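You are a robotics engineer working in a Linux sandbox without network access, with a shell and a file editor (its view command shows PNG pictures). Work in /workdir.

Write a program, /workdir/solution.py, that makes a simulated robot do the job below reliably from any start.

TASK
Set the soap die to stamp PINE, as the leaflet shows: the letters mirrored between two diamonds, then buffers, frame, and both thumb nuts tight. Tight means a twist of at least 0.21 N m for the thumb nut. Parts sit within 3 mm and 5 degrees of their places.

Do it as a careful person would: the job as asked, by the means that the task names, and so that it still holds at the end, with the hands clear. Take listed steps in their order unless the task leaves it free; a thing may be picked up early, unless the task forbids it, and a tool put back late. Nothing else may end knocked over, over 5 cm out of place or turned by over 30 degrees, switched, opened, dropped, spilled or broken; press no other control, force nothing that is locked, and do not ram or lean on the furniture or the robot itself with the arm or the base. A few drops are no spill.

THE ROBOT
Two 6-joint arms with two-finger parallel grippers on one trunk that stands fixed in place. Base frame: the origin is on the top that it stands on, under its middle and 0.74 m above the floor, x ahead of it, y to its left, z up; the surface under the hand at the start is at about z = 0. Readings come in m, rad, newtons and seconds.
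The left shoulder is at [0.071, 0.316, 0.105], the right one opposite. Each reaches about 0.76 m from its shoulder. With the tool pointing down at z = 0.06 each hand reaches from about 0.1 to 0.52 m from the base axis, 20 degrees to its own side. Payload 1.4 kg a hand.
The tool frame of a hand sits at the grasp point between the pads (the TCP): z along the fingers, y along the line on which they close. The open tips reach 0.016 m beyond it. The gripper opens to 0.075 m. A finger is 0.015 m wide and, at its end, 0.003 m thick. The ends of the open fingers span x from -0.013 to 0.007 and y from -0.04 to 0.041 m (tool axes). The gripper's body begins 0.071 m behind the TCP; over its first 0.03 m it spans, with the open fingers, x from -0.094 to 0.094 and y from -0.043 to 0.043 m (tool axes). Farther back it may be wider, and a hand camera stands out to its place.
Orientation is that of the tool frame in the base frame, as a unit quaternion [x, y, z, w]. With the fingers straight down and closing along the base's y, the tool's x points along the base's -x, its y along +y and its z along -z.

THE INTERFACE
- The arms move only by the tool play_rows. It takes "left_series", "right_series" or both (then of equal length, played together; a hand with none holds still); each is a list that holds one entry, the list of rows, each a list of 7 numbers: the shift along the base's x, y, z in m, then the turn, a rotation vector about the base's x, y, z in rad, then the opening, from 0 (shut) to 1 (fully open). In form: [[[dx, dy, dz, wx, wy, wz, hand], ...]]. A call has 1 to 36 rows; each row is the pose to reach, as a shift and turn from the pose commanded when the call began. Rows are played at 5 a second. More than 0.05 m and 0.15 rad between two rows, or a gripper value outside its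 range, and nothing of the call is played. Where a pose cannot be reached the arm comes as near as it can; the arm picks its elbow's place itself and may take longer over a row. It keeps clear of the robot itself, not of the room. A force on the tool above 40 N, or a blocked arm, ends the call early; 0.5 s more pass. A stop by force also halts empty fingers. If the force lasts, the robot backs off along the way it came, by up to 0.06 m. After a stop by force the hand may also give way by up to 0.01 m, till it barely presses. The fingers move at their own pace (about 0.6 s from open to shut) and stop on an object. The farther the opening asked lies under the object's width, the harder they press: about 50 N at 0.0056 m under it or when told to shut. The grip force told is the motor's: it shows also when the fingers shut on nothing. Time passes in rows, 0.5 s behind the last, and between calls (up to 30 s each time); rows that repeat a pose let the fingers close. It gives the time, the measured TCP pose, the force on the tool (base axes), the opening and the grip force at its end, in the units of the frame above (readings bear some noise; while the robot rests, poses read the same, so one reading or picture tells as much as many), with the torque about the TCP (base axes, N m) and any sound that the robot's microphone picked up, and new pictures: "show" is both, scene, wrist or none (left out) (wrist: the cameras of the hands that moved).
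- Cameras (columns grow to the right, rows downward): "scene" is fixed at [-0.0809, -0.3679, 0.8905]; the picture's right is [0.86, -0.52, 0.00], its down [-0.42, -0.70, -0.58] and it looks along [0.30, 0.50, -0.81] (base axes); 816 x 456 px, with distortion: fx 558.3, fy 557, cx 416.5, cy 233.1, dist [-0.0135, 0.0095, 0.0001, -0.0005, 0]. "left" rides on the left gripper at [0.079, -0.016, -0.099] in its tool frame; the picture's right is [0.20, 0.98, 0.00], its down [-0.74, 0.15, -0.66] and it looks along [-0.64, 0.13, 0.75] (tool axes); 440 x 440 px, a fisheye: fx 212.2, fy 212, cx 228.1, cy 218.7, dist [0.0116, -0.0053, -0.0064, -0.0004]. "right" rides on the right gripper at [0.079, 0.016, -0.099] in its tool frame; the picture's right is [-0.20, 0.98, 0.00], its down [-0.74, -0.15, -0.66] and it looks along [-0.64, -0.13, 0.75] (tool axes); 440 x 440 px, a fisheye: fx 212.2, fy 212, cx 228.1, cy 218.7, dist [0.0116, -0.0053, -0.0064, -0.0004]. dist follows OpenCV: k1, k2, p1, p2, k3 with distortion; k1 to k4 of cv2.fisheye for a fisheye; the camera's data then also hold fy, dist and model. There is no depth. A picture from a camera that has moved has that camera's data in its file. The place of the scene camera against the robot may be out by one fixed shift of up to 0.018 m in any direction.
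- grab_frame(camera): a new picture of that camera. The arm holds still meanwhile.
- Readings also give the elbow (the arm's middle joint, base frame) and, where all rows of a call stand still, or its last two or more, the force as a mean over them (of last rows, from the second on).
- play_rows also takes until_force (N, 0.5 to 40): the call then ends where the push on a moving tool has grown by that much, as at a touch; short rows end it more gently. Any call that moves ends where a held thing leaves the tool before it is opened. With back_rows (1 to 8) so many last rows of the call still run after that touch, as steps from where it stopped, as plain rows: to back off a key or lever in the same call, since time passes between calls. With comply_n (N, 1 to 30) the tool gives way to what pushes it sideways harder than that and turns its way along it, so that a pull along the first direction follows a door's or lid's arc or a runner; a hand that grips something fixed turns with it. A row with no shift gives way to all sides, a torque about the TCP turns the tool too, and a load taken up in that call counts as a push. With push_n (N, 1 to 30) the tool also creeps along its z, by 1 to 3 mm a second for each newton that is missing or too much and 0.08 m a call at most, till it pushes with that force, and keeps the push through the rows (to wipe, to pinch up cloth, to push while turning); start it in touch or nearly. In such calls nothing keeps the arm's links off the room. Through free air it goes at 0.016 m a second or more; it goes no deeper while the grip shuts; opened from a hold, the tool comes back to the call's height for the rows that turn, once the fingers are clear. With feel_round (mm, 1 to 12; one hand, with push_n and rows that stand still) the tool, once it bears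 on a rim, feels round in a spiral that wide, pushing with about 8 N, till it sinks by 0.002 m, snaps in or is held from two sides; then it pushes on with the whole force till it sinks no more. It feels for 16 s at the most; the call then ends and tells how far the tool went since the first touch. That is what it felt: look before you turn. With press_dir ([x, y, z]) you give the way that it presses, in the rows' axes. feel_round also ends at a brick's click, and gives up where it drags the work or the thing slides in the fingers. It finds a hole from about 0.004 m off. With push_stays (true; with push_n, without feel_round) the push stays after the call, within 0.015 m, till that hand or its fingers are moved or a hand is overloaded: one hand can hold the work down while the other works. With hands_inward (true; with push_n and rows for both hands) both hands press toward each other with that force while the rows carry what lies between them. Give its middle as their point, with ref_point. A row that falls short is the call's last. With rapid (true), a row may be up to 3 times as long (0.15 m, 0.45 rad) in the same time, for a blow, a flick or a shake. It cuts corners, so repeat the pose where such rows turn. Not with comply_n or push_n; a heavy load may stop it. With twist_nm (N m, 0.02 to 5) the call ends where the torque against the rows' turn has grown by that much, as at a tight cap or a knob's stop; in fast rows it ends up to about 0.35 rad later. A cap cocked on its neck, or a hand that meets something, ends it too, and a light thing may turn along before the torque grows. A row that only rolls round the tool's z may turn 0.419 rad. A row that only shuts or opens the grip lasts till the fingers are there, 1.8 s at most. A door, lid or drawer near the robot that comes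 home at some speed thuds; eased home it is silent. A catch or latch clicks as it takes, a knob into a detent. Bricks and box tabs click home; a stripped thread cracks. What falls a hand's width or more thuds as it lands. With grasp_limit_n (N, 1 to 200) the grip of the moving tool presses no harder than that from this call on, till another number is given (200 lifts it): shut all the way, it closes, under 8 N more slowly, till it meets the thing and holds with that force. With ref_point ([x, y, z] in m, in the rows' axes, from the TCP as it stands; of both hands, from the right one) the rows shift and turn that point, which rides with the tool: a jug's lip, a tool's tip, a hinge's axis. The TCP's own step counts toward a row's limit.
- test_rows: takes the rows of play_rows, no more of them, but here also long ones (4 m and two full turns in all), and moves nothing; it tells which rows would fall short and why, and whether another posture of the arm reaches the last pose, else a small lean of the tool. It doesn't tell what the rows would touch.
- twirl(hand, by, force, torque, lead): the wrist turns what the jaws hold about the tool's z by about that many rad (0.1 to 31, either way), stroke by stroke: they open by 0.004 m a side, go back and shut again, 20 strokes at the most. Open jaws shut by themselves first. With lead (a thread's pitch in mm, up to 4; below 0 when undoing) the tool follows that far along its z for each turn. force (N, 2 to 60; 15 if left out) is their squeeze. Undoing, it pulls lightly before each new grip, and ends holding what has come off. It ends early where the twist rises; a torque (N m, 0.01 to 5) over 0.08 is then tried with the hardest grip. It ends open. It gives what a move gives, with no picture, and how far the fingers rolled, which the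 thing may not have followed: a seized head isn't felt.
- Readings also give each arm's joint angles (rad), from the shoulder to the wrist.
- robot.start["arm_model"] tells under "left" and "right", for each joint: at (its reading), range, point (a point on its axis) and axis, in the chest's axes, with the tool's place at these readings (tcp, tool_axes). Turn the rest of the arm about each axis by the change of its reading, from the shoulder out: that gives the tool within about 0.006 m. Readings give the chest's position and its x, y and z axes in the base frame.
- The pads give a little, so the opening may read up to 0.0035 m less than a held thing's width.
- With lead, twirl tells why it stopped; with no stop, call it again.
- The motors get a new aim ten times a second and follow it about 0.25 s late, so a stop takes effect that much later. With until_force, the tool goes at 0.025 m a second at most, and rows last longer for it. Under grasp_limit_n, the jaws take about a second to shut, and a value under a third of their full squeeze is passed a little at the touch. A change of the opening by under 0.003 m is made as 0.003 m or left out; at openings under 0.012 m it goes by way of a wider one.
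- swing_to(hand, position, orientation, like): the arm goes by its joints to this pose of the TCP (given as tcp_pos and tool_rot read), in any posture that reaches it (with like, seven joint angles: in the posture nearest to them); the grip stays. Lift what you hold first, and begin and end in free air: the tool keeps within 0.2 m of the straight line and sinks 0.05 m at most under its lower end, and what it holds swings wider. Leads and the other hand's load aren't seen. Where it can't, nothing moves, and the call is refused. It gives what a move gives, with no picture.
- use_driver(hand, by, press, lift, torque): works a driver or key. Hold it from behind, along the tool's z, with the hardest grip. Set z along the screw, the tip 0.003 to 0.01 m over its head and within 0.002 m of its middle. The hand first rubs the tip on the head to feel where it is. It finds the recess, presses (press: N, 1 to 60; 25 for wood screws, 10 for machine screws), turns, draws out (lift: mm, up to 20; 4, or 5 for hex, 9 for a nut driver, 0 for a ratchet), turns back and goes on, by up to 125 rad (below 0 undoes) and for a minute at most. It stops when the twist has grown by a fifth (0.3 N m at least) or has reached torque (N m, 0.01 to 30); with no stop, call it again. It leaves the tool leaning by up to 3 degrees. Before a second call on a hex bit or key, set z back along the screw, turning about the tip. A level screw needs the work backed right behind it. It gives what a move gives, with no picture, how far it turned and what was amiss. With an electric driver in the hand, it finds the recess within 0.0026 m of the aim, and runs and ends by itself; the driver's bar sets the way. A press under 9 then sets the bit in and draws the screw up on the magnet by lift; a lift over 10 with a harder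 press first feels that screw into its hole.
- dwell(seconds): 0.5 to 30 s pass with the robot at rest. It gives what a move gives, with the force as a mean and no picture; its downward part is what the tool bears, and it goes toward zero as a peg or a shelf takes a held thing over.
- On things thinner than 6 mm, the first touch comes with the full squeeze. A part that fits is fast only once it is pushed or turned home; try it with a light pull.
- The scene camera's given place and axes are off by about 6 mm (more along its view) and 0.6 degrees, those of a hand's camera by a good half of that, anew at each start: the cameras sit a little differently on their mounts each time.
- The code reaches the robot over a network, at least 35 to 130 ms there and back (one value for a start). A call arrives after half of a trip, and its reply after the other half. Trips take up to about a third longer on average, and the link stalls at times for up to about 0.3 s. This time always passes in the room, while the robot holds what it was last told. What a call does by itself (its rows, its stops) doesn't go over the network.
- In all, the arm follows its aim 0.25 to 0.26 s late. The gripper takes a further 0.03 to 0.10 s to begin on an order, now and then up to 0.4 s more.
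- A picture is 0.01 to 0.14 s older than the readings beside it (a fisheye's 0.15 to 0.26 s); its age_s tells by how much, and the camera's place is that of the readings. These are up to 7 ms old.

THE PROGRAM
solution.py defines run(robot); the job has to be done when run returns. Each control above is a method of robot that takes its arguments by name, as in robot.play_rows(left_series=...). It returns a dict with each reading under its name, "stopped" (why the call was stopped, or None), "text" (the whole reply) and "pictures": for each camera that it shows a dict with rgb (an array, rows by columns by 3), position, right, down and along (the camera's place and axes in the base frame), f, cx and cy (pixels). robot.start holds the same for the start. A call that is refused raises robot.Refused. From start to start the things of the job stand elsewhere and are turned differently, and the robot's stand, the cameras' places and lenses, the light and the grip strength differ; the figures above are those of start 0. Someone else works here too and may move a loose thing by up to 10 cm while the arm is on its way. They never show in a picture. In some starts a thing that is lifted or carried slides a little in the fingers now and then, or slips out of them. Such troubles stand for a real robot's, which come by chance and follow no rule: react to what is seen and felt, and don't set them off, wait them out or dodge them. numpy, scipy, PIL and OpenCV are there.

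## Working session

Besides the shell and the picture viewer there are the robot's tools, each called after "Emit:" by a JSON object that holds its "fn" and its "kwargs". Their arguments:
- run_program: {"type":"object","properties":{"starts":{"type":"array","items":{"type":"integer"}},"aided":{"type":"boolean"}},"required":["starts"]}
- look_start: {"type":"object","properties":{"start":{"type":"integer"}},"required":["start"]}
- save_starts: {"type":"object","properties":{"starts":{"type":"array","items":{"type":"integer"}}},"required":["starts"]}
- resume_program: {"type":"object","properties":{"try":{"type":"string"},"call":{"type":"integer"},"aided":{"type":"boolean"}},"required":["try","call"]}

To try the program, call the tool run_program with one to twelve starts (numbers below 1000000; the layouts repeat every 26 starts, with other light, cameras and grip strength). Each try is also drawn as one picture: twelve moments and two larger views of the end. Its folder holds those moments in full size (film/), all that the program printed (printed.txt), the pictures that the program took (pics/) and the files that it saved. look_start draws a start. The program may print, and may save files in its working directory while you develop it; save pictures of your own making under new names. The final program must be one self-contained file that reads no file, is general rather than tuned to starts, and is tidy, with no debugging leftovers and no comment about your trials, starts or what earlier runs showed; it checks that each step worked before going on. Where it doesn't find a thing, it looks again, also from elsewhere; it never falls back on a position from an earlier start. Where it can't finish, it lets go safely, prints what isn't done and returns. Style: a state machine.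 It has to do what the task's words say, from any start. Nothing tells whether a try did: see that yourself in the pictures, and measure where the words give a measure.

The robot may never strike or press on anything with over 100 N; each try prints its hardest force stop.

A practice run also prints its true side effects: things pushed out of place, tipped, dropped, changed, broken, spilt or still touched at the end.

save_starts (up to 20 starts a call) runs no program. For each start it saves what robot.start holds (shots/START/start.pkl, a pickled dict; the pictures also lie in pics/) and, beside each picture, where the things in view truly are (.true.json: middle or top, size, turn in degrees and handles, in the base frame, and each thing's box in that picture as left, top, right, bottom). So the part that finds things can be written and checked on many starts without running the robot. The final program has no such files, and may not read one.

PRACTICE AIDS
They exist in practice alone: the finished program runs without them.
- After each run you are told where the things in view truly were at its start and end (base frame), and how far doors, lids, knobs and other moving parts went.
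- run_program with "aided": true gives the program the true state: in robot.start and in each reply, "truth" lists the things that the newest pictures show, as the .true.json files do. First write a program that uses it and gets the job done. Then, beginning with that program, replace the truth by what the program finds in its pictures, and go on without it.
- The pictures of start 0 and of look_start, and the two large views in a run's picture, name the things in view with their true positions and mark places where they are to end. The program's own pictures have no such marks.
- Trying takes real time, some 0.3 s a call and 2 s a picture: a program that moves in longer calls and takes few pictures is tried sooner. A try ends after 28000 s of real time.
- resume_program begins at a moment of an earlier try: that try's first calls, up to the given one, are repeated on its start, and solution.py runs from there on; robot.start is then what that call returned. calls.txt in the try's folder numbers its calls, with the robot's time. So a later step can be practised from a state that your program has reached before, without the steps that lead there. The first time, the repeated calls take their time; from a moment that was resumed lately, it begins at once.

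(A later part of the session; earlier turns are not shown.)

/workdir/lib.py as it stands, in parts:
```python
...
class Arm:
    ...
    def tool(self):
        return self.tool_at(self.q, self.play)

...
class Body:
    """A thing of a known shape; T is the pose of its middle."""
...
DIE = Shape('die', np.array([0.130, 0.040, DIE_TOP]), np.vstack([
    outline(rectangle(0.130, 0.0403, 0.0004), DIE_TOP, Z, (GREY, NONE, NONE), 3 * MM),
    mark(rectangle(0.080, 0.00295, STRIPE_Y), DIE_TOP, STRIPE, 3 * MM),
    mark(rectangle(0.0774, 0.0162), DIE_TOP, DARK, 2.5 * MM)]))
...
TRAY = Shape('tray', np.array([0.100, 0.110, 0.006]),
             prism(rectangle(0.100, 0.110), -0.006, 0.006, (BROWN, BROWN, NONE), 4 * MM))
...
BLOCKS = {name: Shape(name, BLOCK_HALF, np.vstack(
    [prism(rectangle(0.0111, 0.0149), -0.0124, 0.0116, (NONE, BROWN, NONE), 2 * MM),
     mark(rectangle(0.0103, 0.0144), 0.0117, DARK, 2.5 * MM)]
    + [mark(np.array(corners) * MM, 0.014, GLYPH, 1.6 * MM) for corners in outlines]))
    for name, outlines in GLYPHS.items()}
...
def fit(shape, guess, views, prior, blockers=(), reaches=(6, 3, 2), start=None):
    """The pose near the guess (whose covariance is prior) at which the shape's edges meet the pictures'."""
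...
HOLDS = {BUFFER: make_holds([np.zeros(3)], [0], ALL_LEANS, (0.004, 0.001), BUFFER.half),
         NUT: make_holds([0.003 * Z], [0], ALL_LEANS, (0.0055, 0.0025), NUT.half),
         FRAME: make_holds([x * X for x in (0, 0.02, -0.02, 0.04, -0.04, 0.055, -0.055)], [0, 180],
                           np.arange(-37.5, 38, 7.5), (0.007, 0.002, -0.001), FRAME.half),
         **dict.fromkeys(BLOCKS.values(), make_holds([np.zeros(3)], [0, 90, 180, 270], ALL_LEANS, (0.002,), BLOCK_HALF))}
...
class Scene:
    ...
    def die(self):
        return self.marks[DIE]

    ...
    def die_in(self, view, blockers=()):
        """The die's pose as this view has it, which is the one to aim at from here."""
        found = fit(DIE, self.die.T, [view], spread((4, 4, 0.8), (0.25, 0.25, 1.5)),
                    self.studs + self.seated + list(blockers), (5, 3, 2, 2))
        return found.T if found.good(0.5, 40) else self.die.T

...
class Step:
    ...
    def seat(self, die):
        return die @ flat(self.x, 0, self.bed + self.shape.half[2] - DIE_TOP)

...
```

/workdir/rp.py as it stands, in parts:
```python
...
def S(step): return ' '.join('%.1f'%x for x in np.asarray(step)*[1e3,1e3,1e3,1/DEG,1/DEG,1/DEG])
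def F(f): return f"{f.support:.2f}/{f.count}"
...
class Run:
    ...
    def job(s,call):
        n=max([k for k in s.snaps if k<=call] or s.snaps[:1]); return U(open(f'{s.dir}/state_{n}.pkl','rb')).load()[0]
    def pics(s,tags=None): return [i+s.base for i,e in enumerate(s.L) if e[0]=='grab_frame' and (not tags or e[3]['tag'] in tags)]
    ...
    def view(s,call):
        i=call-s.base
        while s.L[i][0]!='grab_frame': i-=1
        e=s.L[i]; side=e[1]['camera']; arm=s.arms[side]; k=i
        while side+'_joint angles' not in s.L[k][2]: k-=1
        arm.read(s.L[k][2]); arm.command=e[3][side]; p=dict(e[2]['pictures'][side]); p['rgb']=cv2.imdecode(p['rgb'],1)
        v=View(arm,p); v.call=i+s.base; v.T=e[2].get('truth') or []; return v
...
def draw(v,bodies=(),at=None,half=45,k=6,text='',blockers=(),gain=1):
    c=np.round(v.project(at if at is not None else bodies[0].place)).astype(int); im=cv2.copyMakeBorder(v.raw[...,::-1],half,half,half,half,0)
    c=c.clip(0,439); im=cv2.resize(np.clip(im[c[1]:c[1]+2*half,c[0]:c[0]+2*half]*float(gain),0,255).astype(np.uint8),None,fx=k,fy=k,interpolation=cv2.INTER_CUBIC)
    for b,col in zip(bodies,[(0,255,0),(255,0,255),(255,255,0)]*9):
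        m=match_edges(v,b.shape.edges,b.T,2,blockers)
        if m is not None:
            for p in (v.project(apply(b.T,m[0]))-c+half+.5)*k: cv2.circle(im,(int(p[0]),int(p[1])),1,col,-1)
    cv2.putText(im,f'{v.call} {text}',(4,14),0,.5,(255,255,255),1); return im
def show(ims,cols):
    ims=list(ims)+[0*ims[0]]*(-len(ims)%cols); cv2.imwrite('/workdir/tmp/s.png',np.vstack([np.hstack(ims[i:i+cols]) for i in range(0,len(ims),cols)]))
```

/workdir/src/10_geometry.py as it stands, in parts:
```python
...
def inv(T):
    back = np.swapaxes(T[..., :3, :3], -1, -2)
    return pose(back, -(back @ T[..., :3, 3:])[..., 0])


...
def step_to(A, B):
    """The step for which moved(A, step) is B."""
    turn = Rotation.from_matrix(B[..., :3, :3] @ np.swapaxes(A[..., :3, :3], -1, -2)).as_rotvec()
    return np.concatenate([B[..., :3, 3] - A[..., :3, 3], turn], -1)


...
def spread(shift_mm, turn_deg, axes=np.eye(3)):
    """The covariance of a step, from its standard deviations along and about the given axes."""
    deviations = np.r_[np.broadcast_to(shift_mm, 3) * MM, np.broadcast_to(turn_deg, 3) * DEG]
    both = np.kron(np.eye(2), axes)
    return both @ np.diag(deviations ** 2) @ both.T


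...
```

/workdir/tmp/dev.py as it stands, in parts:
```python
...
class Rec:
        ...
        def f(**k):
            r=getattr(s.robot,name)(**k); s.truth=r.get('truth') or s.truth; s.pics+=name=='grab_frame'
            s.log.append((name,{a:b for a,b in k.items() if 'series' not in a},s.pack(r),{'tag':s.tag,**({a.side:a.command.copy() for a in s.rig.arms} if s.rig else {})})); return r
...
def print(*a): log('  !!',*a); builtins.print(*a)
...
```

```bash
cd /workdir && cat src/70_motion.py src/75_grasps.py exp/common.py
```

```text
# ---------------------------------------------------------------- moving

MOST_ROWS = 36
ROW_SHIFT, ROW_TURN = 0.035, 0.115
TRAVEL_HEIGHT = 0.068
HAND_HULL = np.array([(0, 0.04, 0.016), (0, -0.04, 0.016), (0.11, 0, -0.1)]
                     + [(x, y, -0.071) for x in (-0.094, 0.094) for y in (-0.043, 0.043)])


class Setback(Exception):
    """A step did not work out, and has to be taken up again."""


class Stopped(Setback):
    """A move was ended by the robot before its last row."""


def short_rows(arm, rows):
    """The rows, with more put in between where a step is longer than the robot takes."""
    rows = np.vstack([arm.command, rows])
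    tools = arm.chain(rows)[0]
    steps = step_to(tools[:-1], tools[1:])
    parts = np.maximum(np.linalg.norm(steps[:, :3], axis=1) / 0.047, np.linalg.norm(steps[:, 3:], axis=1) / 0.144)
    return np.vstack([np.linspace(a, b, int(n) + 2)[1:] for a, b, n in zip(rows, rows[1:], parts)])


def as_series(tracks):
    """Rows of joint commands, {arm: rows}, as the robot takes them, with each arm's present grip."""
    return {f'{arm.side}_series': [np.c_[step_to(arm.chain(arm.command)[0], arm.chain(rows)[0]),
                                         np.full(len(rows), arm.grip / FULL_OPENING)].tolist()]
            for arm, rows in tracks.items()}


class Rig:
    """Moves the arms along paths of joint angles, making up for their friction, and takes pictures."""

    def __init__(self, robot):
        self.robot, self.reply = robot, robot.start
        self.arms = [Arm(robot.start, side) for side in SIDES]
        self.take(robot.start)

    def take(self, reply):
        self.reply = reply
        for arm in self.arms:
            arm.read(reply)
        return reply

    def play(self, tracks, **options):
        """Plays rows of joint commands, {arm: rows}."""
        tracks = {arm: short_rows(arm, rows) for arm, rows in tracks.items()}
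        length = max(len(rows) for rows in tracks.values())
        for first in range(0, length, MOST_ROWS):
            numbers = np.arange(first, min(first + MOST_ROWS, length))
            batch = {arm: rows[np.minimum(numbers, len(rows) - 1)] for arm, rows in tracks.items()}
            self.take(self.robot.play_rows(show='none', **as_series(batch), **options))
            for arm, rows in batch.items():
                arm.command = rows[-1]
            trouble = self.reply['stopped'] or next((key for key in self.reply if 'out of reach' in key), None)
            if trouble:
                for arm in tracks:
                    self.anchor(arm)
                raise Stopped(trouble)

    def anchor(self, arm):
        """Commands the pose at which the arm stands, so that the command is known again."""
        arm.command = np.clip(arm.q, arm.limits[0] + 0.3 * DEG, arm.limits[1] - 0.3 * DEG)
        T = arm.chain(arm.command)[0]
        self.take(self.robot.swing_to(hand=arm.side, position=T[:3, 3].tolist(), like=np.insert(arm.q, 2, 0).tolist(),
                                      orientation=Rotation.from_matrix(T[:3, :3]).as_quat().tolist()))

    def allows(self, arm, path):
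        """Whether the robot finds that a path keeps clear of itself."""
        rows = path[np.unique(np.linspace(0, len(path) - 1, MOST_ROWS).round().astype(int))]
        return not any('fall short' in key for key in self.robot.test_rows(**as_series({arm: rows})))

    def rows(self, arm, path, row_shift):
        """Commands that draw the arm along the path: each joint is led by its friction's lag."""
        path = np.vstack([arm.q, path])
        fine = np.vstack([np.linspace(a, b, 9)[:-1] for a, b in zip(path, path[1:])] + [path[-1]])
        tools = arm.chain(fine)[0]
        steps = step_to(tools[:-1], tools[1:])
        effort = np.r_[0, np.cumsum(np.maximum(np.linalg.norm(steps[:, :3], axis=1) / row_shift,
                                               np.linalg.norm(steps[:, 3:], axis=1) / ROW_TURN) + 1e-9)]
        marks = np.linspace(0, effort[-1], int(effort[-1]) + 2)[1:]
        anchor, way, rows = arm.q, np.zeros(6), []
        for q in np.stack([np.interp(marks, effort, joint) for joint in fine.T], 1):
            moving = np.abs(q - anchor) > 0.12 * DEG
            way, anchor = np.where(moving, np.sign(q - anchor), way), np.where(moving, q, anchor)
            rows.append(q + way * FRICTION_LAG)
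        return [(arm.command + arm.q) / 2] + rows + 2 * rows[-1:] + [path[-1]]

    def follow(self, paths, row_shift=ROW_SHIFT, **options):
        """Moves each arm in {arm: path} along its path of joint angles."""
        self.play({arm: self.rows(arm, path, row_shift) for arm, path in paths.items()}, **options)

    def straight(self, arm, goal, speed=0.008, **options):
        """Moves the tool in a straight line to a nearby pose, by speed metres a row."""
        start = arm.tool
        step = step_to(start, goal)
        count = int(max(np.linalg.norm(step[:3]) / 0.01, np.linalg.norm(step[3:]) / 0.1)) + 1
        path, _ = arm.solve(moved(start, np.linspace(0, 1, count + 1)[1:, None] * step))
        self.follow({arm: path}, speed, **options)

    def settle(self, arm, goal, tolerance=0.7 * MM, tries=3):
        """Nudges the tool till it stands at the goal."""
        for _ in range(tries):
            miss = step_to(arm.tool, goal)
            if np.linalg.norm(miss * [1, 1, 0.5, 0.02, 0.02, 0.03]) < tolerance:
                break
            self.straight(arm, goal)

    def set_grip(self, arm, width, **options):
        arm.grip = float(np.clip(width, 0, FULL_OPENING))
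        self.play({arm: [arm.command] * 4}, **options)

    def lift(self, arm, hull=HAND_HULL):
        self.follow({arm: climb(arm, arm.q, hull)}, 0.012)

    def park(self, arms):
        paths = {arm: route(arm, park_posture(arm)) for arm in arms if np.abs(arm.q - park_posture(arm)).max() > 8 * DEG}
        if paths:
            self.follow(paths)

    def make_room(self, arm):
        self.park([other for other in self.arms if other is not arm])

    def go(self, arm, q, hull=HAND_HULL):
        """Takes an arm to a posture, once the other one is out of the way."""
        self.make_room(arm)
        self.follow({arm: route(arm, q, hull)})

    def look(self, arm):
        return View(arm, self.robot.grab_frame(camera=arm.side)['pictures'][arm.side])


def lowest(arm, q, hull):
    return apply(arm.tool_at(q), hull)[:, 2].min()


def raised(arm, q, hull, height):
    """The posture q with the shoulder tipped back till the hull's lowest point is at the height."""
    q = q.copy()
    for _ in range(60):
        if lowest(arm, q, hull) >= height:
            break
        q[1] -= 0.6 * DEG
    return q


def climb(arm, q, hull, height=TRAVEL_HEIGHT):
    """A path from q up to the travel height: straight up as far as the arm can go, then tipping back."""
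    rise = height - lowest(arm, q, hull)
    if rise <= 0:
        return [q]
    lifts = np.linspace(0, rise, int(rise / 0.008) + 2)[1:]
    path, reached = arm.solve(np.array([shifted(arm.tool_at(q), lift * Z) for lift in lifts]))
    path = [q] + list(path[:np.argmin(np.r_[reached, False])])
    return path + [raised(arm, path[-1], hull, height - 0.5 * MM)]


def route(arm, q, hull=HAND_HULL, start=None, swing_radius=0.22):
    """A path of joint angles that goes up, across and down to the posture q. For a wide swing the hand is
    first drawn in to the swing radius, which keeps it clear of tall things farther out."""
    up, down = climb(arm, arm.q if start is None else start, hull), climb(arm, q, hull)
    corners = [up[-1], down[-1]]
    radii = [arm.radius(arm.tool_at(corner)[:3, 3]) for corner in corners]
    if abs(corners[0][0] - corners[1][0]) > 20 * DEG and max(radii) > swing_radius + 0.03:
        inner = arm.solve(polar_pose(arm, 0, swing_radius, 0.1))[0]
        corners[1:1] = [np.r_[corner[0], inner[1:5], corner[5]] for corner, radius in zip(corners, radii)
                        if radius > swing_radius + 0.03]
    across = [raised(arm, between, hull, TRAVEL_HEIGHT - 2 * MM) for a, b in zip(corners, corners[1:])
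              for between in np.linspace(a, b, int(np.abs(b - a).max() / 0.15) + 2)]
    return np.array(up + across + down[::-1])


def polar_pose(arm, azimuth, radius, height, tilt=0.0, roll=0.0):
    """The tool at a bearing and distance from the arm's foot, leaning outward by tilt."""
    turn = flat(*arm.foot[:2], 0, azimuth)
    return turn @ moved(hand_down((radius, 0, height), roll), (0, 0, 0, 0, -tilt, 0))


def park_posture(arm):
    return arm.solve(polar_pose(arm, np.sign(arm.foot[1]) * 30 * DEG, 0.21, 0.12))[0]


def posture(arm, tool):
    q, reached = arm.solve(tool)
    if not reached:
        raise Setback('the pose is out of reach')
    return q


def viewpoint(arm, place, height, roll=0.0):
    """The posture, with the tool as upright as it can be, from which the hand's camera looks at a place."""
    azimuth, radius = arm.azimuth(place), max(arm.radius(place), 0.17)
    for tilt in np.arange(0, 44, 4) * DEG:
        back = (height - 0.02) * np.tan(tilt)
        q, reached = arm.solve(polar_pose(arm, azimuth, radius - back, height, tilt, roll))
        if reached:
            return q
    return viewpoint(arm, place - 0.04 * unit((place - arm.foot) * [1, 1, 0]), height, roll)


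# ---------------------------------------------------------------- planning grasps

TIP = 0.016
TURNS = np.arange(24) * 15 * DEG
PICK_SPARE, RELEASE_SPARE = 0.02, 0.008
SEAT_WEIGHT, RELAY_COST = 2, 3


@dataclass(eq=False)
class Holds:
    """Ways to hold a shape: the tool's pose in the shape's axes, the width between the pads, and a cost."""
    T: np.ndarray
    width: np.ndarray
    cost: np.ndarray

    def __getitem__(self, index):
        return Holds(self.T[index], self.width[index], self.cost[index])


def make_holds(anchors, yaws, leans, depths, half):
    """The tips reach beyond an anchor by a depth; the tool leans about the line on which the fingers close."""
    ways = list(itertools.product(anchors, yaws, leans, depths))
    T = [pose(rot(Z * yaw * DEG) @ rot(Y * lean * DEG), anchor) @ hand_down((TIP - depth) * Z, 0)
         for anchor, yaw, lean, depth in ways]
    width = [2 * half[1 if yaw % 180 == 0 else 0] for _, yaw, _, _ in ways]
    cost = [(anchor[0] / 0.03) ** 2 + (depths[0] - depth) / 0.006 + (yaw % 180 != 0) for anchor, yaw, _, depth in ways]
    return Holds(np.array(T), np.array(width), np.array(cost))


ALL_LEANS = np.arange(-180, 180, 7.5)
HOLDS = {BUFFER: make_holds([np.zeros(3)], [0], ALL_LEANS, (0.004, 0.001), BUFFER.half),
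         NUT: make_holds([0.003 * Z], [0], ALL_LEANS, (0.0055, 0.0025), NUT.half),
         FRAME: make_holds([x * X for x in (0, 0.02, -0.02, 0.04, -0.04, 0.055, -0.055)], [0, 180],
                           np.arange(-37.5, 38, 7.5), (0.007, 0.002, -0.001), FRAME.half),
         **dict.fromkeys(BLOCKS.values(), make_holds([np.zeros(3)], [0, 90, 180, 270], ALL_LEANS, (0.002,), BLOCK_HALF))}


def symmetries(shape):
    """The turns that make no difference to a part."""
    return pose(rot(TURNS[:None if shape.round else 1, None] * Z))


def hand_points(opening):
    """Points on the fingers and on the gripper's body."""
    sections = np.array(FINGER_SECTIONS[::-1]).T
    fingers = []
    for z in (TIP, 0.008, 0, -0.012, -0.03, -0.056):
        x0, x1, thick = (np.interp(z, sections[0], values) for values in sections[1:])
        fingers += [(x, side * (opening / 2 + y), z) for x in (x0 - 2 * MM, (x0 + x1) / 2, x1)
                    for side in (-1, 1) for y in (0, thick)]
    return np.array(fingers + [(x, y, -0.071) for x in (-0.094, -0.045, 0, 0.045, 0.094) for y in (-0.043, 0, 0.043)])


def clearance(tools, opening, obstacles):
    """The least distances from the hand, at each tool pose, to the obstacles' sides and to the table."""
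    points = hand_points(opening) @ np.swapaxes(tools[:, :3, :3], 1, 2) + tools[:, None, :3, 3]
    room = np.full(len(tools), 0.02)
    for body in obstacles:
        near = body.distance(tools[:, :3, 3]) < 0.15
        if near.any():
            room[near] = np.minimum(room[near], body.distance(points[near]).min(1))
    return room, points[..., 2].min(1)


def tool_costs(arm, tools, opening, obstacles):
    """How awkward each tool pose is for the arm: infinite where it is out of reach or in the way of things."""
    cost = np.full(len(tools), np.inf)
    tilt = np.arccos(np.clip(-tools[:, 2, 2], -1, 1))
    live = np.nonzero((tilt < 46 * DEG) & (arm.radius(tools[:, :3, 3]) < 0.66))[0]
    if len(live):
        room, height = clearance(tools[live], opening, obstacles)
        keep = (room > 0.7 * MM) & (height > 0.7 * MM)
        live, room = live[keep], room[keep]
    if len(live):
        q, reached = arm.solve(tools[live])
        reached &= arm.solve(shifted(tools[live], 0.02 * Z))[1]
        awkward = (tilt[live] / (20 * DEG)) ** 2 + (q[:, 5] / (95 * DEG)) ** 4 + np.maximum(0, 1 - room / 0.005)
        cost[live] = np.where(reached, awkward, np.inf)
    return cost


def hold_costs(arm, places, holds, obstacles, spare):
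    """The cost of each hold (rows) at each pose of the part (columns), with the fingers open by spare."""
    tools = places[None] @ holds.T[:, None]
    cost = np.full(tools.shape[:2], np.inf)
    for width in np.unique(holds.width):
        same, opening = holds.width == width, min(width + spare, FULL_OPENING)
        cost[same] = tool_costs(arm, tools[same].reshape(-1, 4, 4), opening, obstacles).reshape(-1, len(places))
    for barred in arm.barred:
        cost[np.linalg.norm(step_to(barred, tools.reshape(-1, 4, 4)) * [1, 1, 1, 0.07, 0.07, 0.07], axis=1)
             .reshape(cost.shape) < 0.02] = np.inf
    return cost + holds.cost[:, None] / 2


@dataclass(eq=False)
class Move:
    """One arm takes a part from a pose to a goal: to its seat, or to a place from which it is better taken."""
    cost: float
    arm: Arm
    start: np.ndarray
    hold: np.ndarray
    width: float
    goal: np.ndarray
    final: bool


def plan_move(scene, body, seat):
    """The next move that brings a part to its seat most easily, or None."""
    shape, arms, obstacles = body.shape, scene.rig.arms, scene.obstacles(without=body)
    holds, turns = HOLDS[shape], symmetries(shape)
    picks = {arm: hold_costs(arm, body.T @ turns, holds, obstacles, PICK_SPARE) for arm in arms}
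    seats = {arm: SEAT_WEIGHT * hold_costs(arm, seat @ turns, holds, obstacles, RELEASE_SPARE) for arm in arms}
    if shape is NUT:
        for cost in seats.values():
            cost[holds.T[:, 2, 2] > -0.999] = np.inf

    def cheapest(arm, index, goals, costs, final):
        total = picks[arm][index].min(1)[:, None] + costs
        row, column = np.unravel_index(np.argmin(total), total.shape)
        hold = index[row]
        start = body.T @ turns[np.argmin(picks[arm][hold])]
        return Move(total.min(), arm, start, holds.T[hold], holds.width[hold], goals[column], final)

    moves = [cheapest(arm, np.arange(len(holds.T)), seat @ turns, seats[arm], True) for arm in arms]
    setter = min(arms, key=lambda arm: seats[arm].min())
    if min(move.cost for move in moves) > RELAY_COST + seats[setter].min():
        places = scene.free_places(shape, body)
        for arm in arms:
            index, onward = (np.nonzero(cost.min(1) < min(cost.min() + 6, np.inf))[0] for cost in (picks[arm], seats[setter]))
            if len(index) and len(onward) and len(places):
                relays = handy_places(places, {arm, setter}, scene.die.place)
                later = hold_costs(setter, relays, holds[onward], obstacles, PICK_SPARE)
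                later = (later + seats[setter][onward].min(1)[:, None]).min(0)
                if shape.round:
                    later = np.repeat(later.reshape(-1, len(TURNS)).min(1), len(TURNS))
                for tip in (0, 15, -15, 28, -28) if shape is BUFFER else (0,):
                    goals = tipped(shape, relays, tip * DEG)
                    costs = hold_costs(arm, goals, holds[index], obstacles, RELEASE_SPARE)
                    moves.append(cheapest(arm, index, goals, costs + later + RELAY_COST + abs(tip) / 15, False))
    best = min(moves, key=lambda move: move.cost)
    return best if np.isfinite(best.cost) else None


def plan_put_down(scene, carried):
    """The easiest move that puts a held part on the table, or None."""
    arm, shape = carried.arm, carried.shape
    places = handy_places(scene.free_places(shape), [arm], arm.tool[:3, 3])
    hold = Holds(inv(carried.T)[None], np.array([carried.width]), np.zeros(1))
    costs = hold_costs(arm, places, hold, scene.obstacles(), RELEASE_SPARE)[0] if len(places) else [np.inf]
    if np.isfinite(min(costs)):
        return Move(min(costs), arm, carried.body.T, hold.T[0], carried.width, places[np.argmin(costs)], False)


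def handy_places(places, arms, towards, count=5):
    """Of the free places, those at the few spots that are handiest for the arms."""
    spots = np.unique(places[:, :3, 3], axis=0)
    trouble = sum(np.maximum(np.abs(arm.radius(spots) - 0.28) - 0.05, 0) for arm in arms)
    chosen = []
    for spot in spots[np.argsort(trouble + 0.1 * np.linalg.norm(spots - towards, axis=1))]:
        if len(chosen) < count and all(np.linalg.norm(spot - other) > 0.03 for other in chosen):
            chosen.append(spot)
    return places[(places[:, None, :3, 3] == chosen).all(-1).any(-1)]


def tipped(shape, places, angle):
    """The poses tipped about their y axis, with the lowest edge still on the table."""
    rise = shape.half[0] * abs(np.sin(angle)) + shape.half[2] * (abs(np.cos(angle)) - 1)
    return shifted(places @ pose(rot(Y * angle)), rise * Z)


class Search:
    """Guesses at how far a seat lies from where it was seen; each miss rules out those that would have fitted."""

    def __init__(self, shape, axes):
        reach = 0 if shape.round else STUD_X if shape is FRAME else shape.half[0]
        self.ends = np.outer((-1, 1), reach * axes[:, 0])
        scatter = np.random.default_rng(0).standard_t(4, (1500, 6))
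        self.guesses = scatter * [0.8 * MM, 0.8 * MM, 0, 0, 0, 0.25 * DEG if shape is FRAME else 0]
        self.guesses[0] = 0
        self.weights = np.ones(len(self.guesses))

    def fits(self, tried):
        """For each guess (columns), how likely a part at each tried offset (rows) is to go in."""
        off = tried[:, None] - self.guesses
        worst = np.max([np.linalg.norm((off[..., :3] + np.cross(off[..., 3:] * Z, end))[..., :2], axis=-1)
                        for end in self.ends], 0)
        return 1 / (1 + (worst / (1.1 * MM)) ** 4)

    def best(self):
        return self.guesses[np.argmax(self.fits(self.guesses[:300]) @ self.weights)]

    def missed(self, tried):
        self.weights *= 1 - 0.85 * self.fits(tried[None])[0]
import pickle, traceback, builtins, time
np.set_printoptions(linewidth=220, suppress=True, precision=1)
_LOG=[]
def log(*a): _LOG.append(' '.join(str(x) for x in a))
def S(step): return (np.asarray(step)*[1e3,1e3,1e3,1/DEG,1/DEG,1/DEG]).round(1)
class Rec:
    """wraps the robot, logs every call"""
    def __init__(s, robot):
        s.robot=robot; s.Refused=robot.Refused; s.start=robot.start; s.log=[('start',{},s.pack(robot.start),None)]; s.rig=None; s.tag=None; s.truth=None; s.pics=0
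    def pack(s,r):
        r={k:v for k,v in r.items() if k!='text'}; r['pictures']={k:{**p,'rgb':cv2.imencode('.png',p['rgb'])[1]} for k,p in (r.get('pictures') or {}).items() if k!='scene'}; return r
    def __getattr__(s,name):
        def f(**k):
            r=getattr(s.robot,name)(**k); s.truth=r.get('truth') or s.truth; s.pics+=name=='grab_frame'
            s.log.append((name,{a:b for a,b in k.items() if 'series' not in a},s.pack(r),{'tag':s.tag,**({a.side:a.command.copy() for a in s.rig.arms} if s.rig else {})})); return r
        return f
    def save(s): pickle.dump(s.log,open('log.pkl','wb')); open('log.txt','w').write('\n'.join(_LOG)+'\n')
def truth_of(rec,key,near=None):
    T=[t for t in rec.truth or [] if key in t['name']]
    if near is not None and T: T=[min(T,key=lambda t:np.linalg.norm(np.array(t['centre'])-near))]
    return [((np.array(t['centre'])*1e3).astype(int).tolist(),t['yaw'],t['tilt']) for t in T]
def key_of(shape): return {'frame':'die frame','buffer':'buffer','thumb nut':'nut','diamond':'diamond'}.get(shape.name,'letter '+shape.name.lower())
RESUME=None; SNAP=('choose',)
SHAPES={s.name:s for s in [DIE,TRAY,BOARD,PEG,STUD,FRAME,BUFFER,NUT,*BLOCKS.values()]}
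class Pk(pickle.Pickler):
    def persistent_id(s,o):
        if isinstance(o,Shape): return ('shape',o.name)
        if isinstance(o,Rec): return ('rec',0)
        if isinstance(o,type) and globals().get(o.__name__) is o and o.__module__==Rec.__module__: return ('class',o.__name__)
def thaw(path,rec,scope):
    class U(pickle.Unpickler):
        def persistent_load(s,k): return SHAPES[k[1]] if k[0]=='shape' else rec if k[0]=='rec' else scope[k[1]]
    return U(open(path,'rb')).load()
def freeze(job,name,n):
    for v in job.scene.views: v.forget_pixels()
    Pk(open(f'state_{n}.pkl','wb')).dump((job,name,n))
def drive(cls,robot):
    rec=Rec(robot); t0=time.time(); rec.base=0
    if RESUME: job,name,rec.base=thaw(RESUME,rec,globals()); state=getattr(job,name)
    else: job=cls(rec); state=job.survey
    rec.rig=job.rig; job.rec=rec; rec.log[0][1]['base']=rec.base
    try:
        while state:
            rec.tag=state.__name__; nxt=job.advance(state) if hasattr(job,'advance') else state(); job.after(state.__name__,nxt and nxt.__name__); state=nxt
            if state and state.__name__ in SNAP: freeze(job,state.__name__,rec.n)
    except Exception:
        log(traceback.format_exc()[-900:]); builtins.print('CRASH')
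    finally:
        log('real %.0f s, cpu %.0f s'%(time.time()-t0,time.process_time()),'pics',rec.pics); rec.save()
Rec.n=property(lambda s:len(s.log)-1+s.base)
```

```bash
cd /workdir && for s in 8 13 18 23; do echo == $s; grep -B1 -E "FAILED" runs/021_start$s/log.txt | head -8; done; echo; grep -A22 -m1 "I in pock plan" runs/021_start18/log.txt; grep -h take_stock runs/021_start18/log.txt
```

```text
== 8
  !! I in pocket 4: the part does not go home
128 224s I in pock press_home FAILED 0.61/92 off -1.0 -0.1 0.2 0.1 -0.1 0.2
--
  !! E in pocket 2: the part does not go home
229 378s E in pock press_home FAILED 0.59/123 off -0.0 0.5 0.6 0.1 -0.1 -0.1
--
  !! diamond in pocket 1: the part is not on its seat
319 510s diamond i check FAILED 0.28/80 off 1.1 2.9 0.3 -0.3 -0.2 0.7
== 13
  !! diamond in pocket 1: the part is not on its seat
207 298s diamond i check FAILED 0.17/79 off 0.2 2.1 0.3 -0.2 0.1 0.3
--
  !! diamond in pocket 1: the part does not go in
293 448s diamond i insert FAILED 0.85/80 off -0.1 0.7 0.1 -0.0 -0.0 -0.3
--
  !! diamond in pocket 1: the part does not go in
389 617s diamond i insert FAILED 0.92/110 off -0.7 0.1 -0.0 0.1 0.0 -0.2
== 18
  !! I in pocket 4: the part is not where it was
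87 159s I in pock reach FAILED 0.23/92 off 8.6 2.6 0.1 0.1 -0.0 -1.1
--
  !! I in pocket 4: the part is not where it was
96 184s I in pock reach FAILED 0.13/92 off 4.0 0.3 -0.0 -0.0 -0.0 0.7
--
  !! I in pocket 4: the part is not where it was
104 208s I in pock reach FAILED 0.13/92 off 1.0 -3.4 -0.0 -0.0 -0.0 0.3
== 23
  !! left buffer: there is no way to take the part
354 545s left buff plan FAILED 0.73/100 off 0.7 -0.1 -0.0 -0.0 -0.2 -0.0
--
  !! left buffer: the part is not on its seat
408 637s left buff check FAILED 0.99/19 off -0.2 0.2 -0.0 0.0 0.0 0.0
--
  !! left buffer: there is no way to take the part
437 680s left buff plan FAILED 0.65/100 off -0.2 0.2 -0.0 0.0 0.0 0.0

85 155s I in pock plan right final cost 3.4 lean 15 x 4 [380,102,19]->[305,-170,26] j6 -35 -57
  !! I in pocket 4: the part is not where it was
87 159s I in pock reach FAILED 0.23/92 off 8.6 2.6 0.1 0.1 -0.0 -1.1
88 161s I in pock recover 
91 172s I in pock search ['[379,100,19]']
94 177s I in pock plan right final cost 3.4 lean 15 x 4 [379,100,19]->[305,-170,26] j6 -35 -57
  !! I in pocket 4: the part is not where it was
96 184s I in pock reach FAILED 0.13/92 off 4.0 0.3 -0.0 -0.0 -0.0 0.7
96 184s I in pock recover 
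99 196s I in pock search ['[379,101,19]']
102 200s I in pock plan right final cost 3.4 lean 15 x 4 [379,101,19]->[305,-170,26] j6 -35 -57
  !! I in pocket 4: the part is not where it was
104 208s I in pock reach FAILED 0.13/92 off 1.0 -3.4 -0.0 -0.0 -0.0 0.3
104 208s I in pock recover 
107 219s I in pock search ['[379,100,19]']
110 224s I in pock plan right final cost 3.4 lean 15 x 4 [379,100,19]->[305,-170,26] j6 -35 -57
  !! I in pocket 4: the part is not where it was
112 231s I in pock reach FAILED 0.10/92 off -6.4 -1.1 -0.0 -0.0 0.0 -0.9
112 231s I in pock recover 
115 242s I in pock search ['[379,100,19]']
118 247s I in pock plan right final cost 3.4 lean 15 x 4 [379,100,19]->[305,-170,26] j6 -36 -57
  !! I in pocket 4: the part is not where it was
120 254s I in pock reach FAILED 0.14/92 off -2.9 1.5 0.0 -0.0 -0.0 1.1
40 80s P in pock take_stock die[305,-157,10] fra[282,-519,17] I[380,102,19] dia[442,102,19] P[317,102,19] dia[317,158,19] E[379,158,19] H[442,158,19] L[379,215,19] N[317,215,19] T[442,215,19] thu[156,-515,15] buf[144,-461,14] buf[142,-379,14] thu[329,134,15]
```

```bash
cd /workdir && echo "-- 1"; awk '/I in pock plan/{f=1} f{print} /I in pock check/{exit}' runs/021_start1/log.txt | cut -c1-170 | head -60
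```

```text
-- 1
73 133s I in pock plan right final cost 1.4 lean -0 x 0 [243,-41,19]->[236,-310,26] j6 -23 -80
80 148s I in pock reach -1.8 -0.3 -0.9 -0.3 0.1 0.0 0.82/92 moved -1.8 0.6 -0.0 0.1 0.0 -0.4
83 153s I in pock grasp held -1.7 0.0 -0.5 0.0 -0.3 0.0 0.79/92 open 0.0294 F 57.0
     held 84 -1.6 -0.2 -0.6 -0.2 -0.4 0.0 0.79/76 | slid -1.1 -0.1 -1.3 -0.2 -0.7 0.0 0.79/77 px 0.4  tz 0 tilt 0
     held 86 -1.5 -0.3 -0.6 -0.0 -0.1 -0.1 0.81/76 | slid -1.0 -0.1 -1.3 -0.1 -0.3 -0.1 0.81/77 px 0.5  tz -1 tilt 1
     held 88 -4.6 -0.2 0.6 -0.3 -8.2 0.1 0.61/76 | slid -4.6 -0.2 0.6 -0.3 -8.2 0.1 0.71/74 px 2.1 ADOPTED tz 1 tilt 2
     held 90 -4.5 -0.3 0.7 -0.5 -8.0 0.2 0.69/73 | slid -5.0 -0.3 1.5 -0.5 -7.5 0.3 0.73/75 px 0.2  tz 1 tilt 7
90 161s I in pock aim miss -1.8 0.3 11.0 0.4 1.0 -0.3
     held 94 -3.4 -0.2 -0.5 -0.5 -7.3 0.3 0.72/73 | slid -3.8 -0.2 0.4 -0.6 -6.1 0.2 0.75/73 px 0.4  tz 0 tilt 6
94 167s I in pock feel_height -1.4
   dab -0.4 1.3 6.0 0.0 0.1 -0.0 rim 8 Fz 3.9
     held 100 -3.5 -0.2 -0.4 -0.5 -7.5 0.3 0.68/73 | slid -5.8 -0.3 2.1 -0.6 -8.7 0.2 0.73/73 px 0.3  tz 0 tilt 6
   dab 0.0 1.7 5.8 0.3 0.2 0.1 rim 8 Fz 5.3
   dab 0.0 1.2 5.8 0.3 0.1 -0.1 rim 8 Fz 4.5
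     held 111 -3.5 -0.2 -0.4 -0.6 -7.6 0.3 0.67/73 | slid -6.2 -0.4 2.5 -0.7 -8.9 0.3 0.75/73 px 0.3  tz -0 tilt 6
   dab -0.5 0.9 5.7 0.3 0.3 0.2 rim 8 Fz 3.5
   dab -0.7 0.6 5.6 0.3 0.1 -0.0 rim 8 Fz 5.8
     held 122 -3.6 -0.2 -0.4 -0.7 -8.1 0.3 0.64/71 | slid -6.3 -0.4 2.2 -0.6 -10.3 0.3 0.71/72 px 0.2  tz 0 tilt 6
   dab -0.2 1.0 5.6 0.4 0.1 -0.0 rim 8 Fz 3.0
   dab -0.1 0.8 5.6 0.1 0.1 -0.1 rim 8 Fz 5.0
     held 133 -3.5 -0.2 -0.5 -0.6 -7.6 0.3 0.65/73 | slid -5.9 -0.4 2.2 -0.6 -9.0 0.3 0.71/72 px 0.3  tz 0 tilt 7
   dab -0.5 0.5 6.0 0.3 0.1 0.1 rim 8 Fz 3.7
   dab -0.3 0.7 6.0 0.4 0.2 -0.0 rim 8 Fz 4.4
     held 144 -3.4 -0.2 -0.4 -0.6 -8.0 0.3 0.63/73 | slid -6.7 -0.4 3.1 -0.6 -8.8 0.2 0.72/72 px 0.8  tz 0 tilt 6
   dab -0.1 -0.0 5.5 -0.1 0.0 0.3 rim 8 Fz 3.7
   dab -0.0 -0.5 5.5 0.2 0.2 -0.1 rim 8 Fz 3.5
     held 155 -3.5 -0.3 -0.5 -0.6 -8.3 0.2 0.60/71 | slid -7.5 -0.4 3.9 -0.6 -9.5 0.2 0.70/73 px 1.1  tz 0 tilt 7
   dab 0.3 0.4 5.1 0.6 0.1 -0.1 rim 8 Fz 5.2
  !! I in pocket 4: the part does not go in
160 272s I in pock insert FAILED 0.79/92 off -0.3 0.7 0.1 0.1 -0.0 0.1
162 274s I in pock recover 
     held 163 2.6 0.1 -1.4 0.1 7.6 0.0 0.51/71 | slid 2.6 0.1 -1.4 0.1 7.6 0.0 0.86/74 px 2.0 ADOPTED tz -1 tilt 7
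     held 165 2.6 0.1 -1.4 0.2 7.8 -0.1 0.94/75 | slid 2.4 0.1 -1.2 0.2 7.9 -0.1 0.94/75 px 0.1  tz -2 tilt 1
169 289s I in pock lay_down taken 0.00 [([201, -481, 14], 133.0, 0)]
171 289s I in pock plan right final cost 1.4 lean -0 x 0 [220,-481,14]->[236,-310,26] j6 -2 -80
176 295s I in pock reach -0.5 -0.2 -0.3 0.2 0.2 -0.0 0.92/112 moved 0.2 -0.8 0.2 -0.1 0.0 0.3
179 300s I in pock grasp held -0.3 0.0 -0.2 0.0 -0.3 0.0 0.91/112 open 0.0294 F 57.2
     held 180 -0.3 -0.2 -0.5 -0.2 -0.6 0.2 0.89/79 | slid 0.6 -0.1 -1.9 -0.2 -1.4 0.2 0.93/79 px 0.5  tz -1 tilt 0
     held 182 -0.2 -0.2 -0.5 -0.2 -0.2 0.0 0.85/79 | slid 0.9 -0.1 -2.0 -0.2 -0.7 0.1 0.90/79 px 0.4  tz 0 tilt 2
     held 184 -0.6 -0.1 -0.4 -0.3 -1.3 0.1 0.66/78 | slid -2.1 -0.2 -0.0 -0.4 -6.2 0.2 0.77/77 px 1.6  tz 0 tilt 2
184 308s I in pock aim miss -1.1 -0.4 12.7 1.3 0.7 0.3
   dab -0.3 1.6 -1.2 0.5 0.3 0.2 rim 8 Fz -1.9
   dab 0.1 1.9 -1.3 0.3 0.1 0.2 rim 8 Fz 3.2
192 320s I in pock check 0.83/79 off -0.1 0.3 -0.1 -0.1 -0.1 -0.7 [([220, -313, 26], -91.0, 0)]
```

```bash
cd /workdir && cat > tmp/b1.py <<'EOF'
from rp import *
r=Run('021_start1'); ims=[]
for c in (84,86,88,90,100,184):
    v=r.view(c)
    sh=BLOCKS['I']
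    hold=HOLDS[sh]
    # nominal: tool lean 0, yaw 0 or 180
    best=None
    for h in hold.T[np.abs(hold.T[:,2,2]+1)<1e-6]:
        g=v.tool@inv(h); f=fit(sh,g,[v],spread((2,0.4,0.5),(0.6,1.2,0.6),v.tool[:3,:3]),(),(4,2,2))
        if best is None or f.support>best.support: best=f
    ims.append(draw(v,[Body(sh,best.T)],half=55,k=4,text=F(best)))
show(ims,3)
EOF
./py tmp/b1.py
```

```text
(no output)
```

View /workdir/tmp/s.png

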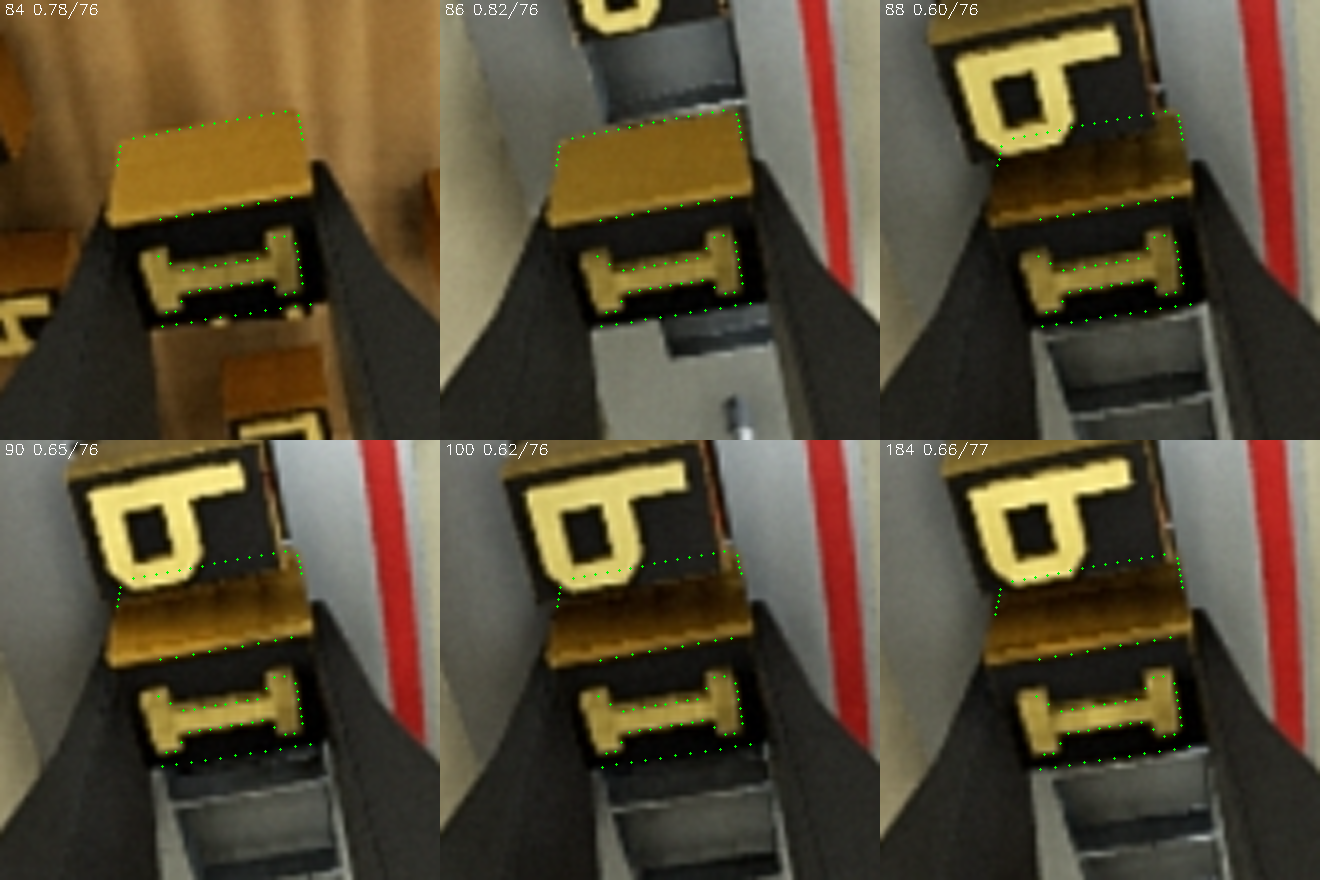

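```bash
cd /workdir && cat > tmp/b2.py <<'EOF'
from rp import *
ims=[]
for name,c in (('021_start8',319),('021_start13',207)):
    r=Run(name); j=r.job(c); st=j.steps[4]
    for k in [p for p in r.pics() if p<=c][-3:]:
        v=r.view(k); die=j.scene.die_in(v,[Body(st.shape,st.seat(j.scene.die.T))])
        ims.append(draw(v,[Body(st.shape,st.seat(die)),Body(DIE,die)],half=55,k=4,text=S(step_to(j.scene.die.T,die))))
r=Run('021_start18'); j=r.job(87)
p=[b for b in j.scene.loose if b.shape.name=='I'][0]
for k in (87,91,96):
    v=r.view(k); ims.append(draw(v,[p,j.scene.marks[TRAY]],half=110,k=2,text=v.arm.side))
show(ims,3)
print([(s.name,(m.place*1e3).round()) for s,m in j.scene.marks.items()])
EOF
./py tmp/b2.py; sed -n '/diamond i plan/,/FAILED/p' runs/021_start13/log.txt | head -16 | cut -c1-150
```

```text
[('die', array([ 305., -157.,   10.])), ('frame', array([ 282., -519.,   17.])), ('tray', array([379., 157.,   6.]))]
168 239s diamond i plan left final cost 1.3 lean -0 x 0 [262,477,19]->[300,322,26] j6 48 76
175 250s diamond i reach 0.6 0.1 -0.3 0.1 -0.0 -0.2 0.83/80 moved -1.4 0.6 -0.1 0.1 -0.1 0.3
178 254s diamond i grasp held 0.3 0.0 -0.4 0.0 0.1 0.0 0.83/80 open 0.0293 F 56.1
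     held 179 0.4 0.3 -0.5 0.1 0.5 -0.0 0.85/71 | slid 0.8 0.2 -1.0 0.1 0.6 -0.0 0.85/70 px 0.5  tz 0 tilt 0
     held 181 0.5 0.2 -0.5 0.3 0.4 -0.1 0.93/71 | slid 0.8 0.1 -1.0 0.3 0.3 -0.1 0.94/69 px 0.4  tz 1 tilt 1
     held 183 0.3 0.2 -0.5 0.2 0.3 -0.1 0.70/71 | slid 1.0 0.1 -1.2 0.2 0.7 -0.1 0.70/69 px 0.4  tz 0 tilt 1
     held 185 0.3 0.2 -0.4 0.3 0.2 -0.1 0.72/71 | slid -1.4 0.4 0.2 0.3 -4.3 -0.0 0.72/70 px 0.3  tz 0 tilt 1
     held 187 0.3 0.2 -0.4 0.2 0.2 -0.1 0.73/71 | slid 0.6 0.1 -0.8 0.2 0.1 -0.1 0.72/70 px 0.4  tz 0 tilt 1
187 262s diamond i aim miss -2.9 3.0 10.8 0.4 0.5 0.2
   dab -2.0 -0.1 4.6 0.1 0.4 0.0 rim 8 Fz 2.5
     held 193 0.3 0.2 -0.5 0.2 0.3 -0.1 0.71/71 | slid 1.0 0.1 -1.4 0.2 0.5 -0.1 0.72/69 px 0.4  tz 1 tilt 1
   dab -2.7 0.4 4.1 -0.0 0.4 0.1 rim 8 Fz 3.8
   dab -2.9 -0.0 3.6 -0.3 -0.1 -0.0 rim 8 Fz 7.3
   dab -2.0 -0.5 3.5 -0.3 -0.0 -0.1 rim 8 Fz 6.3
  !! diamond in pocket 1: the part is not on its seat
207 298s diamond i check FAILED 0.17/79 off 0.2 2.1 0.3 -0.2 0.1 0.3
```

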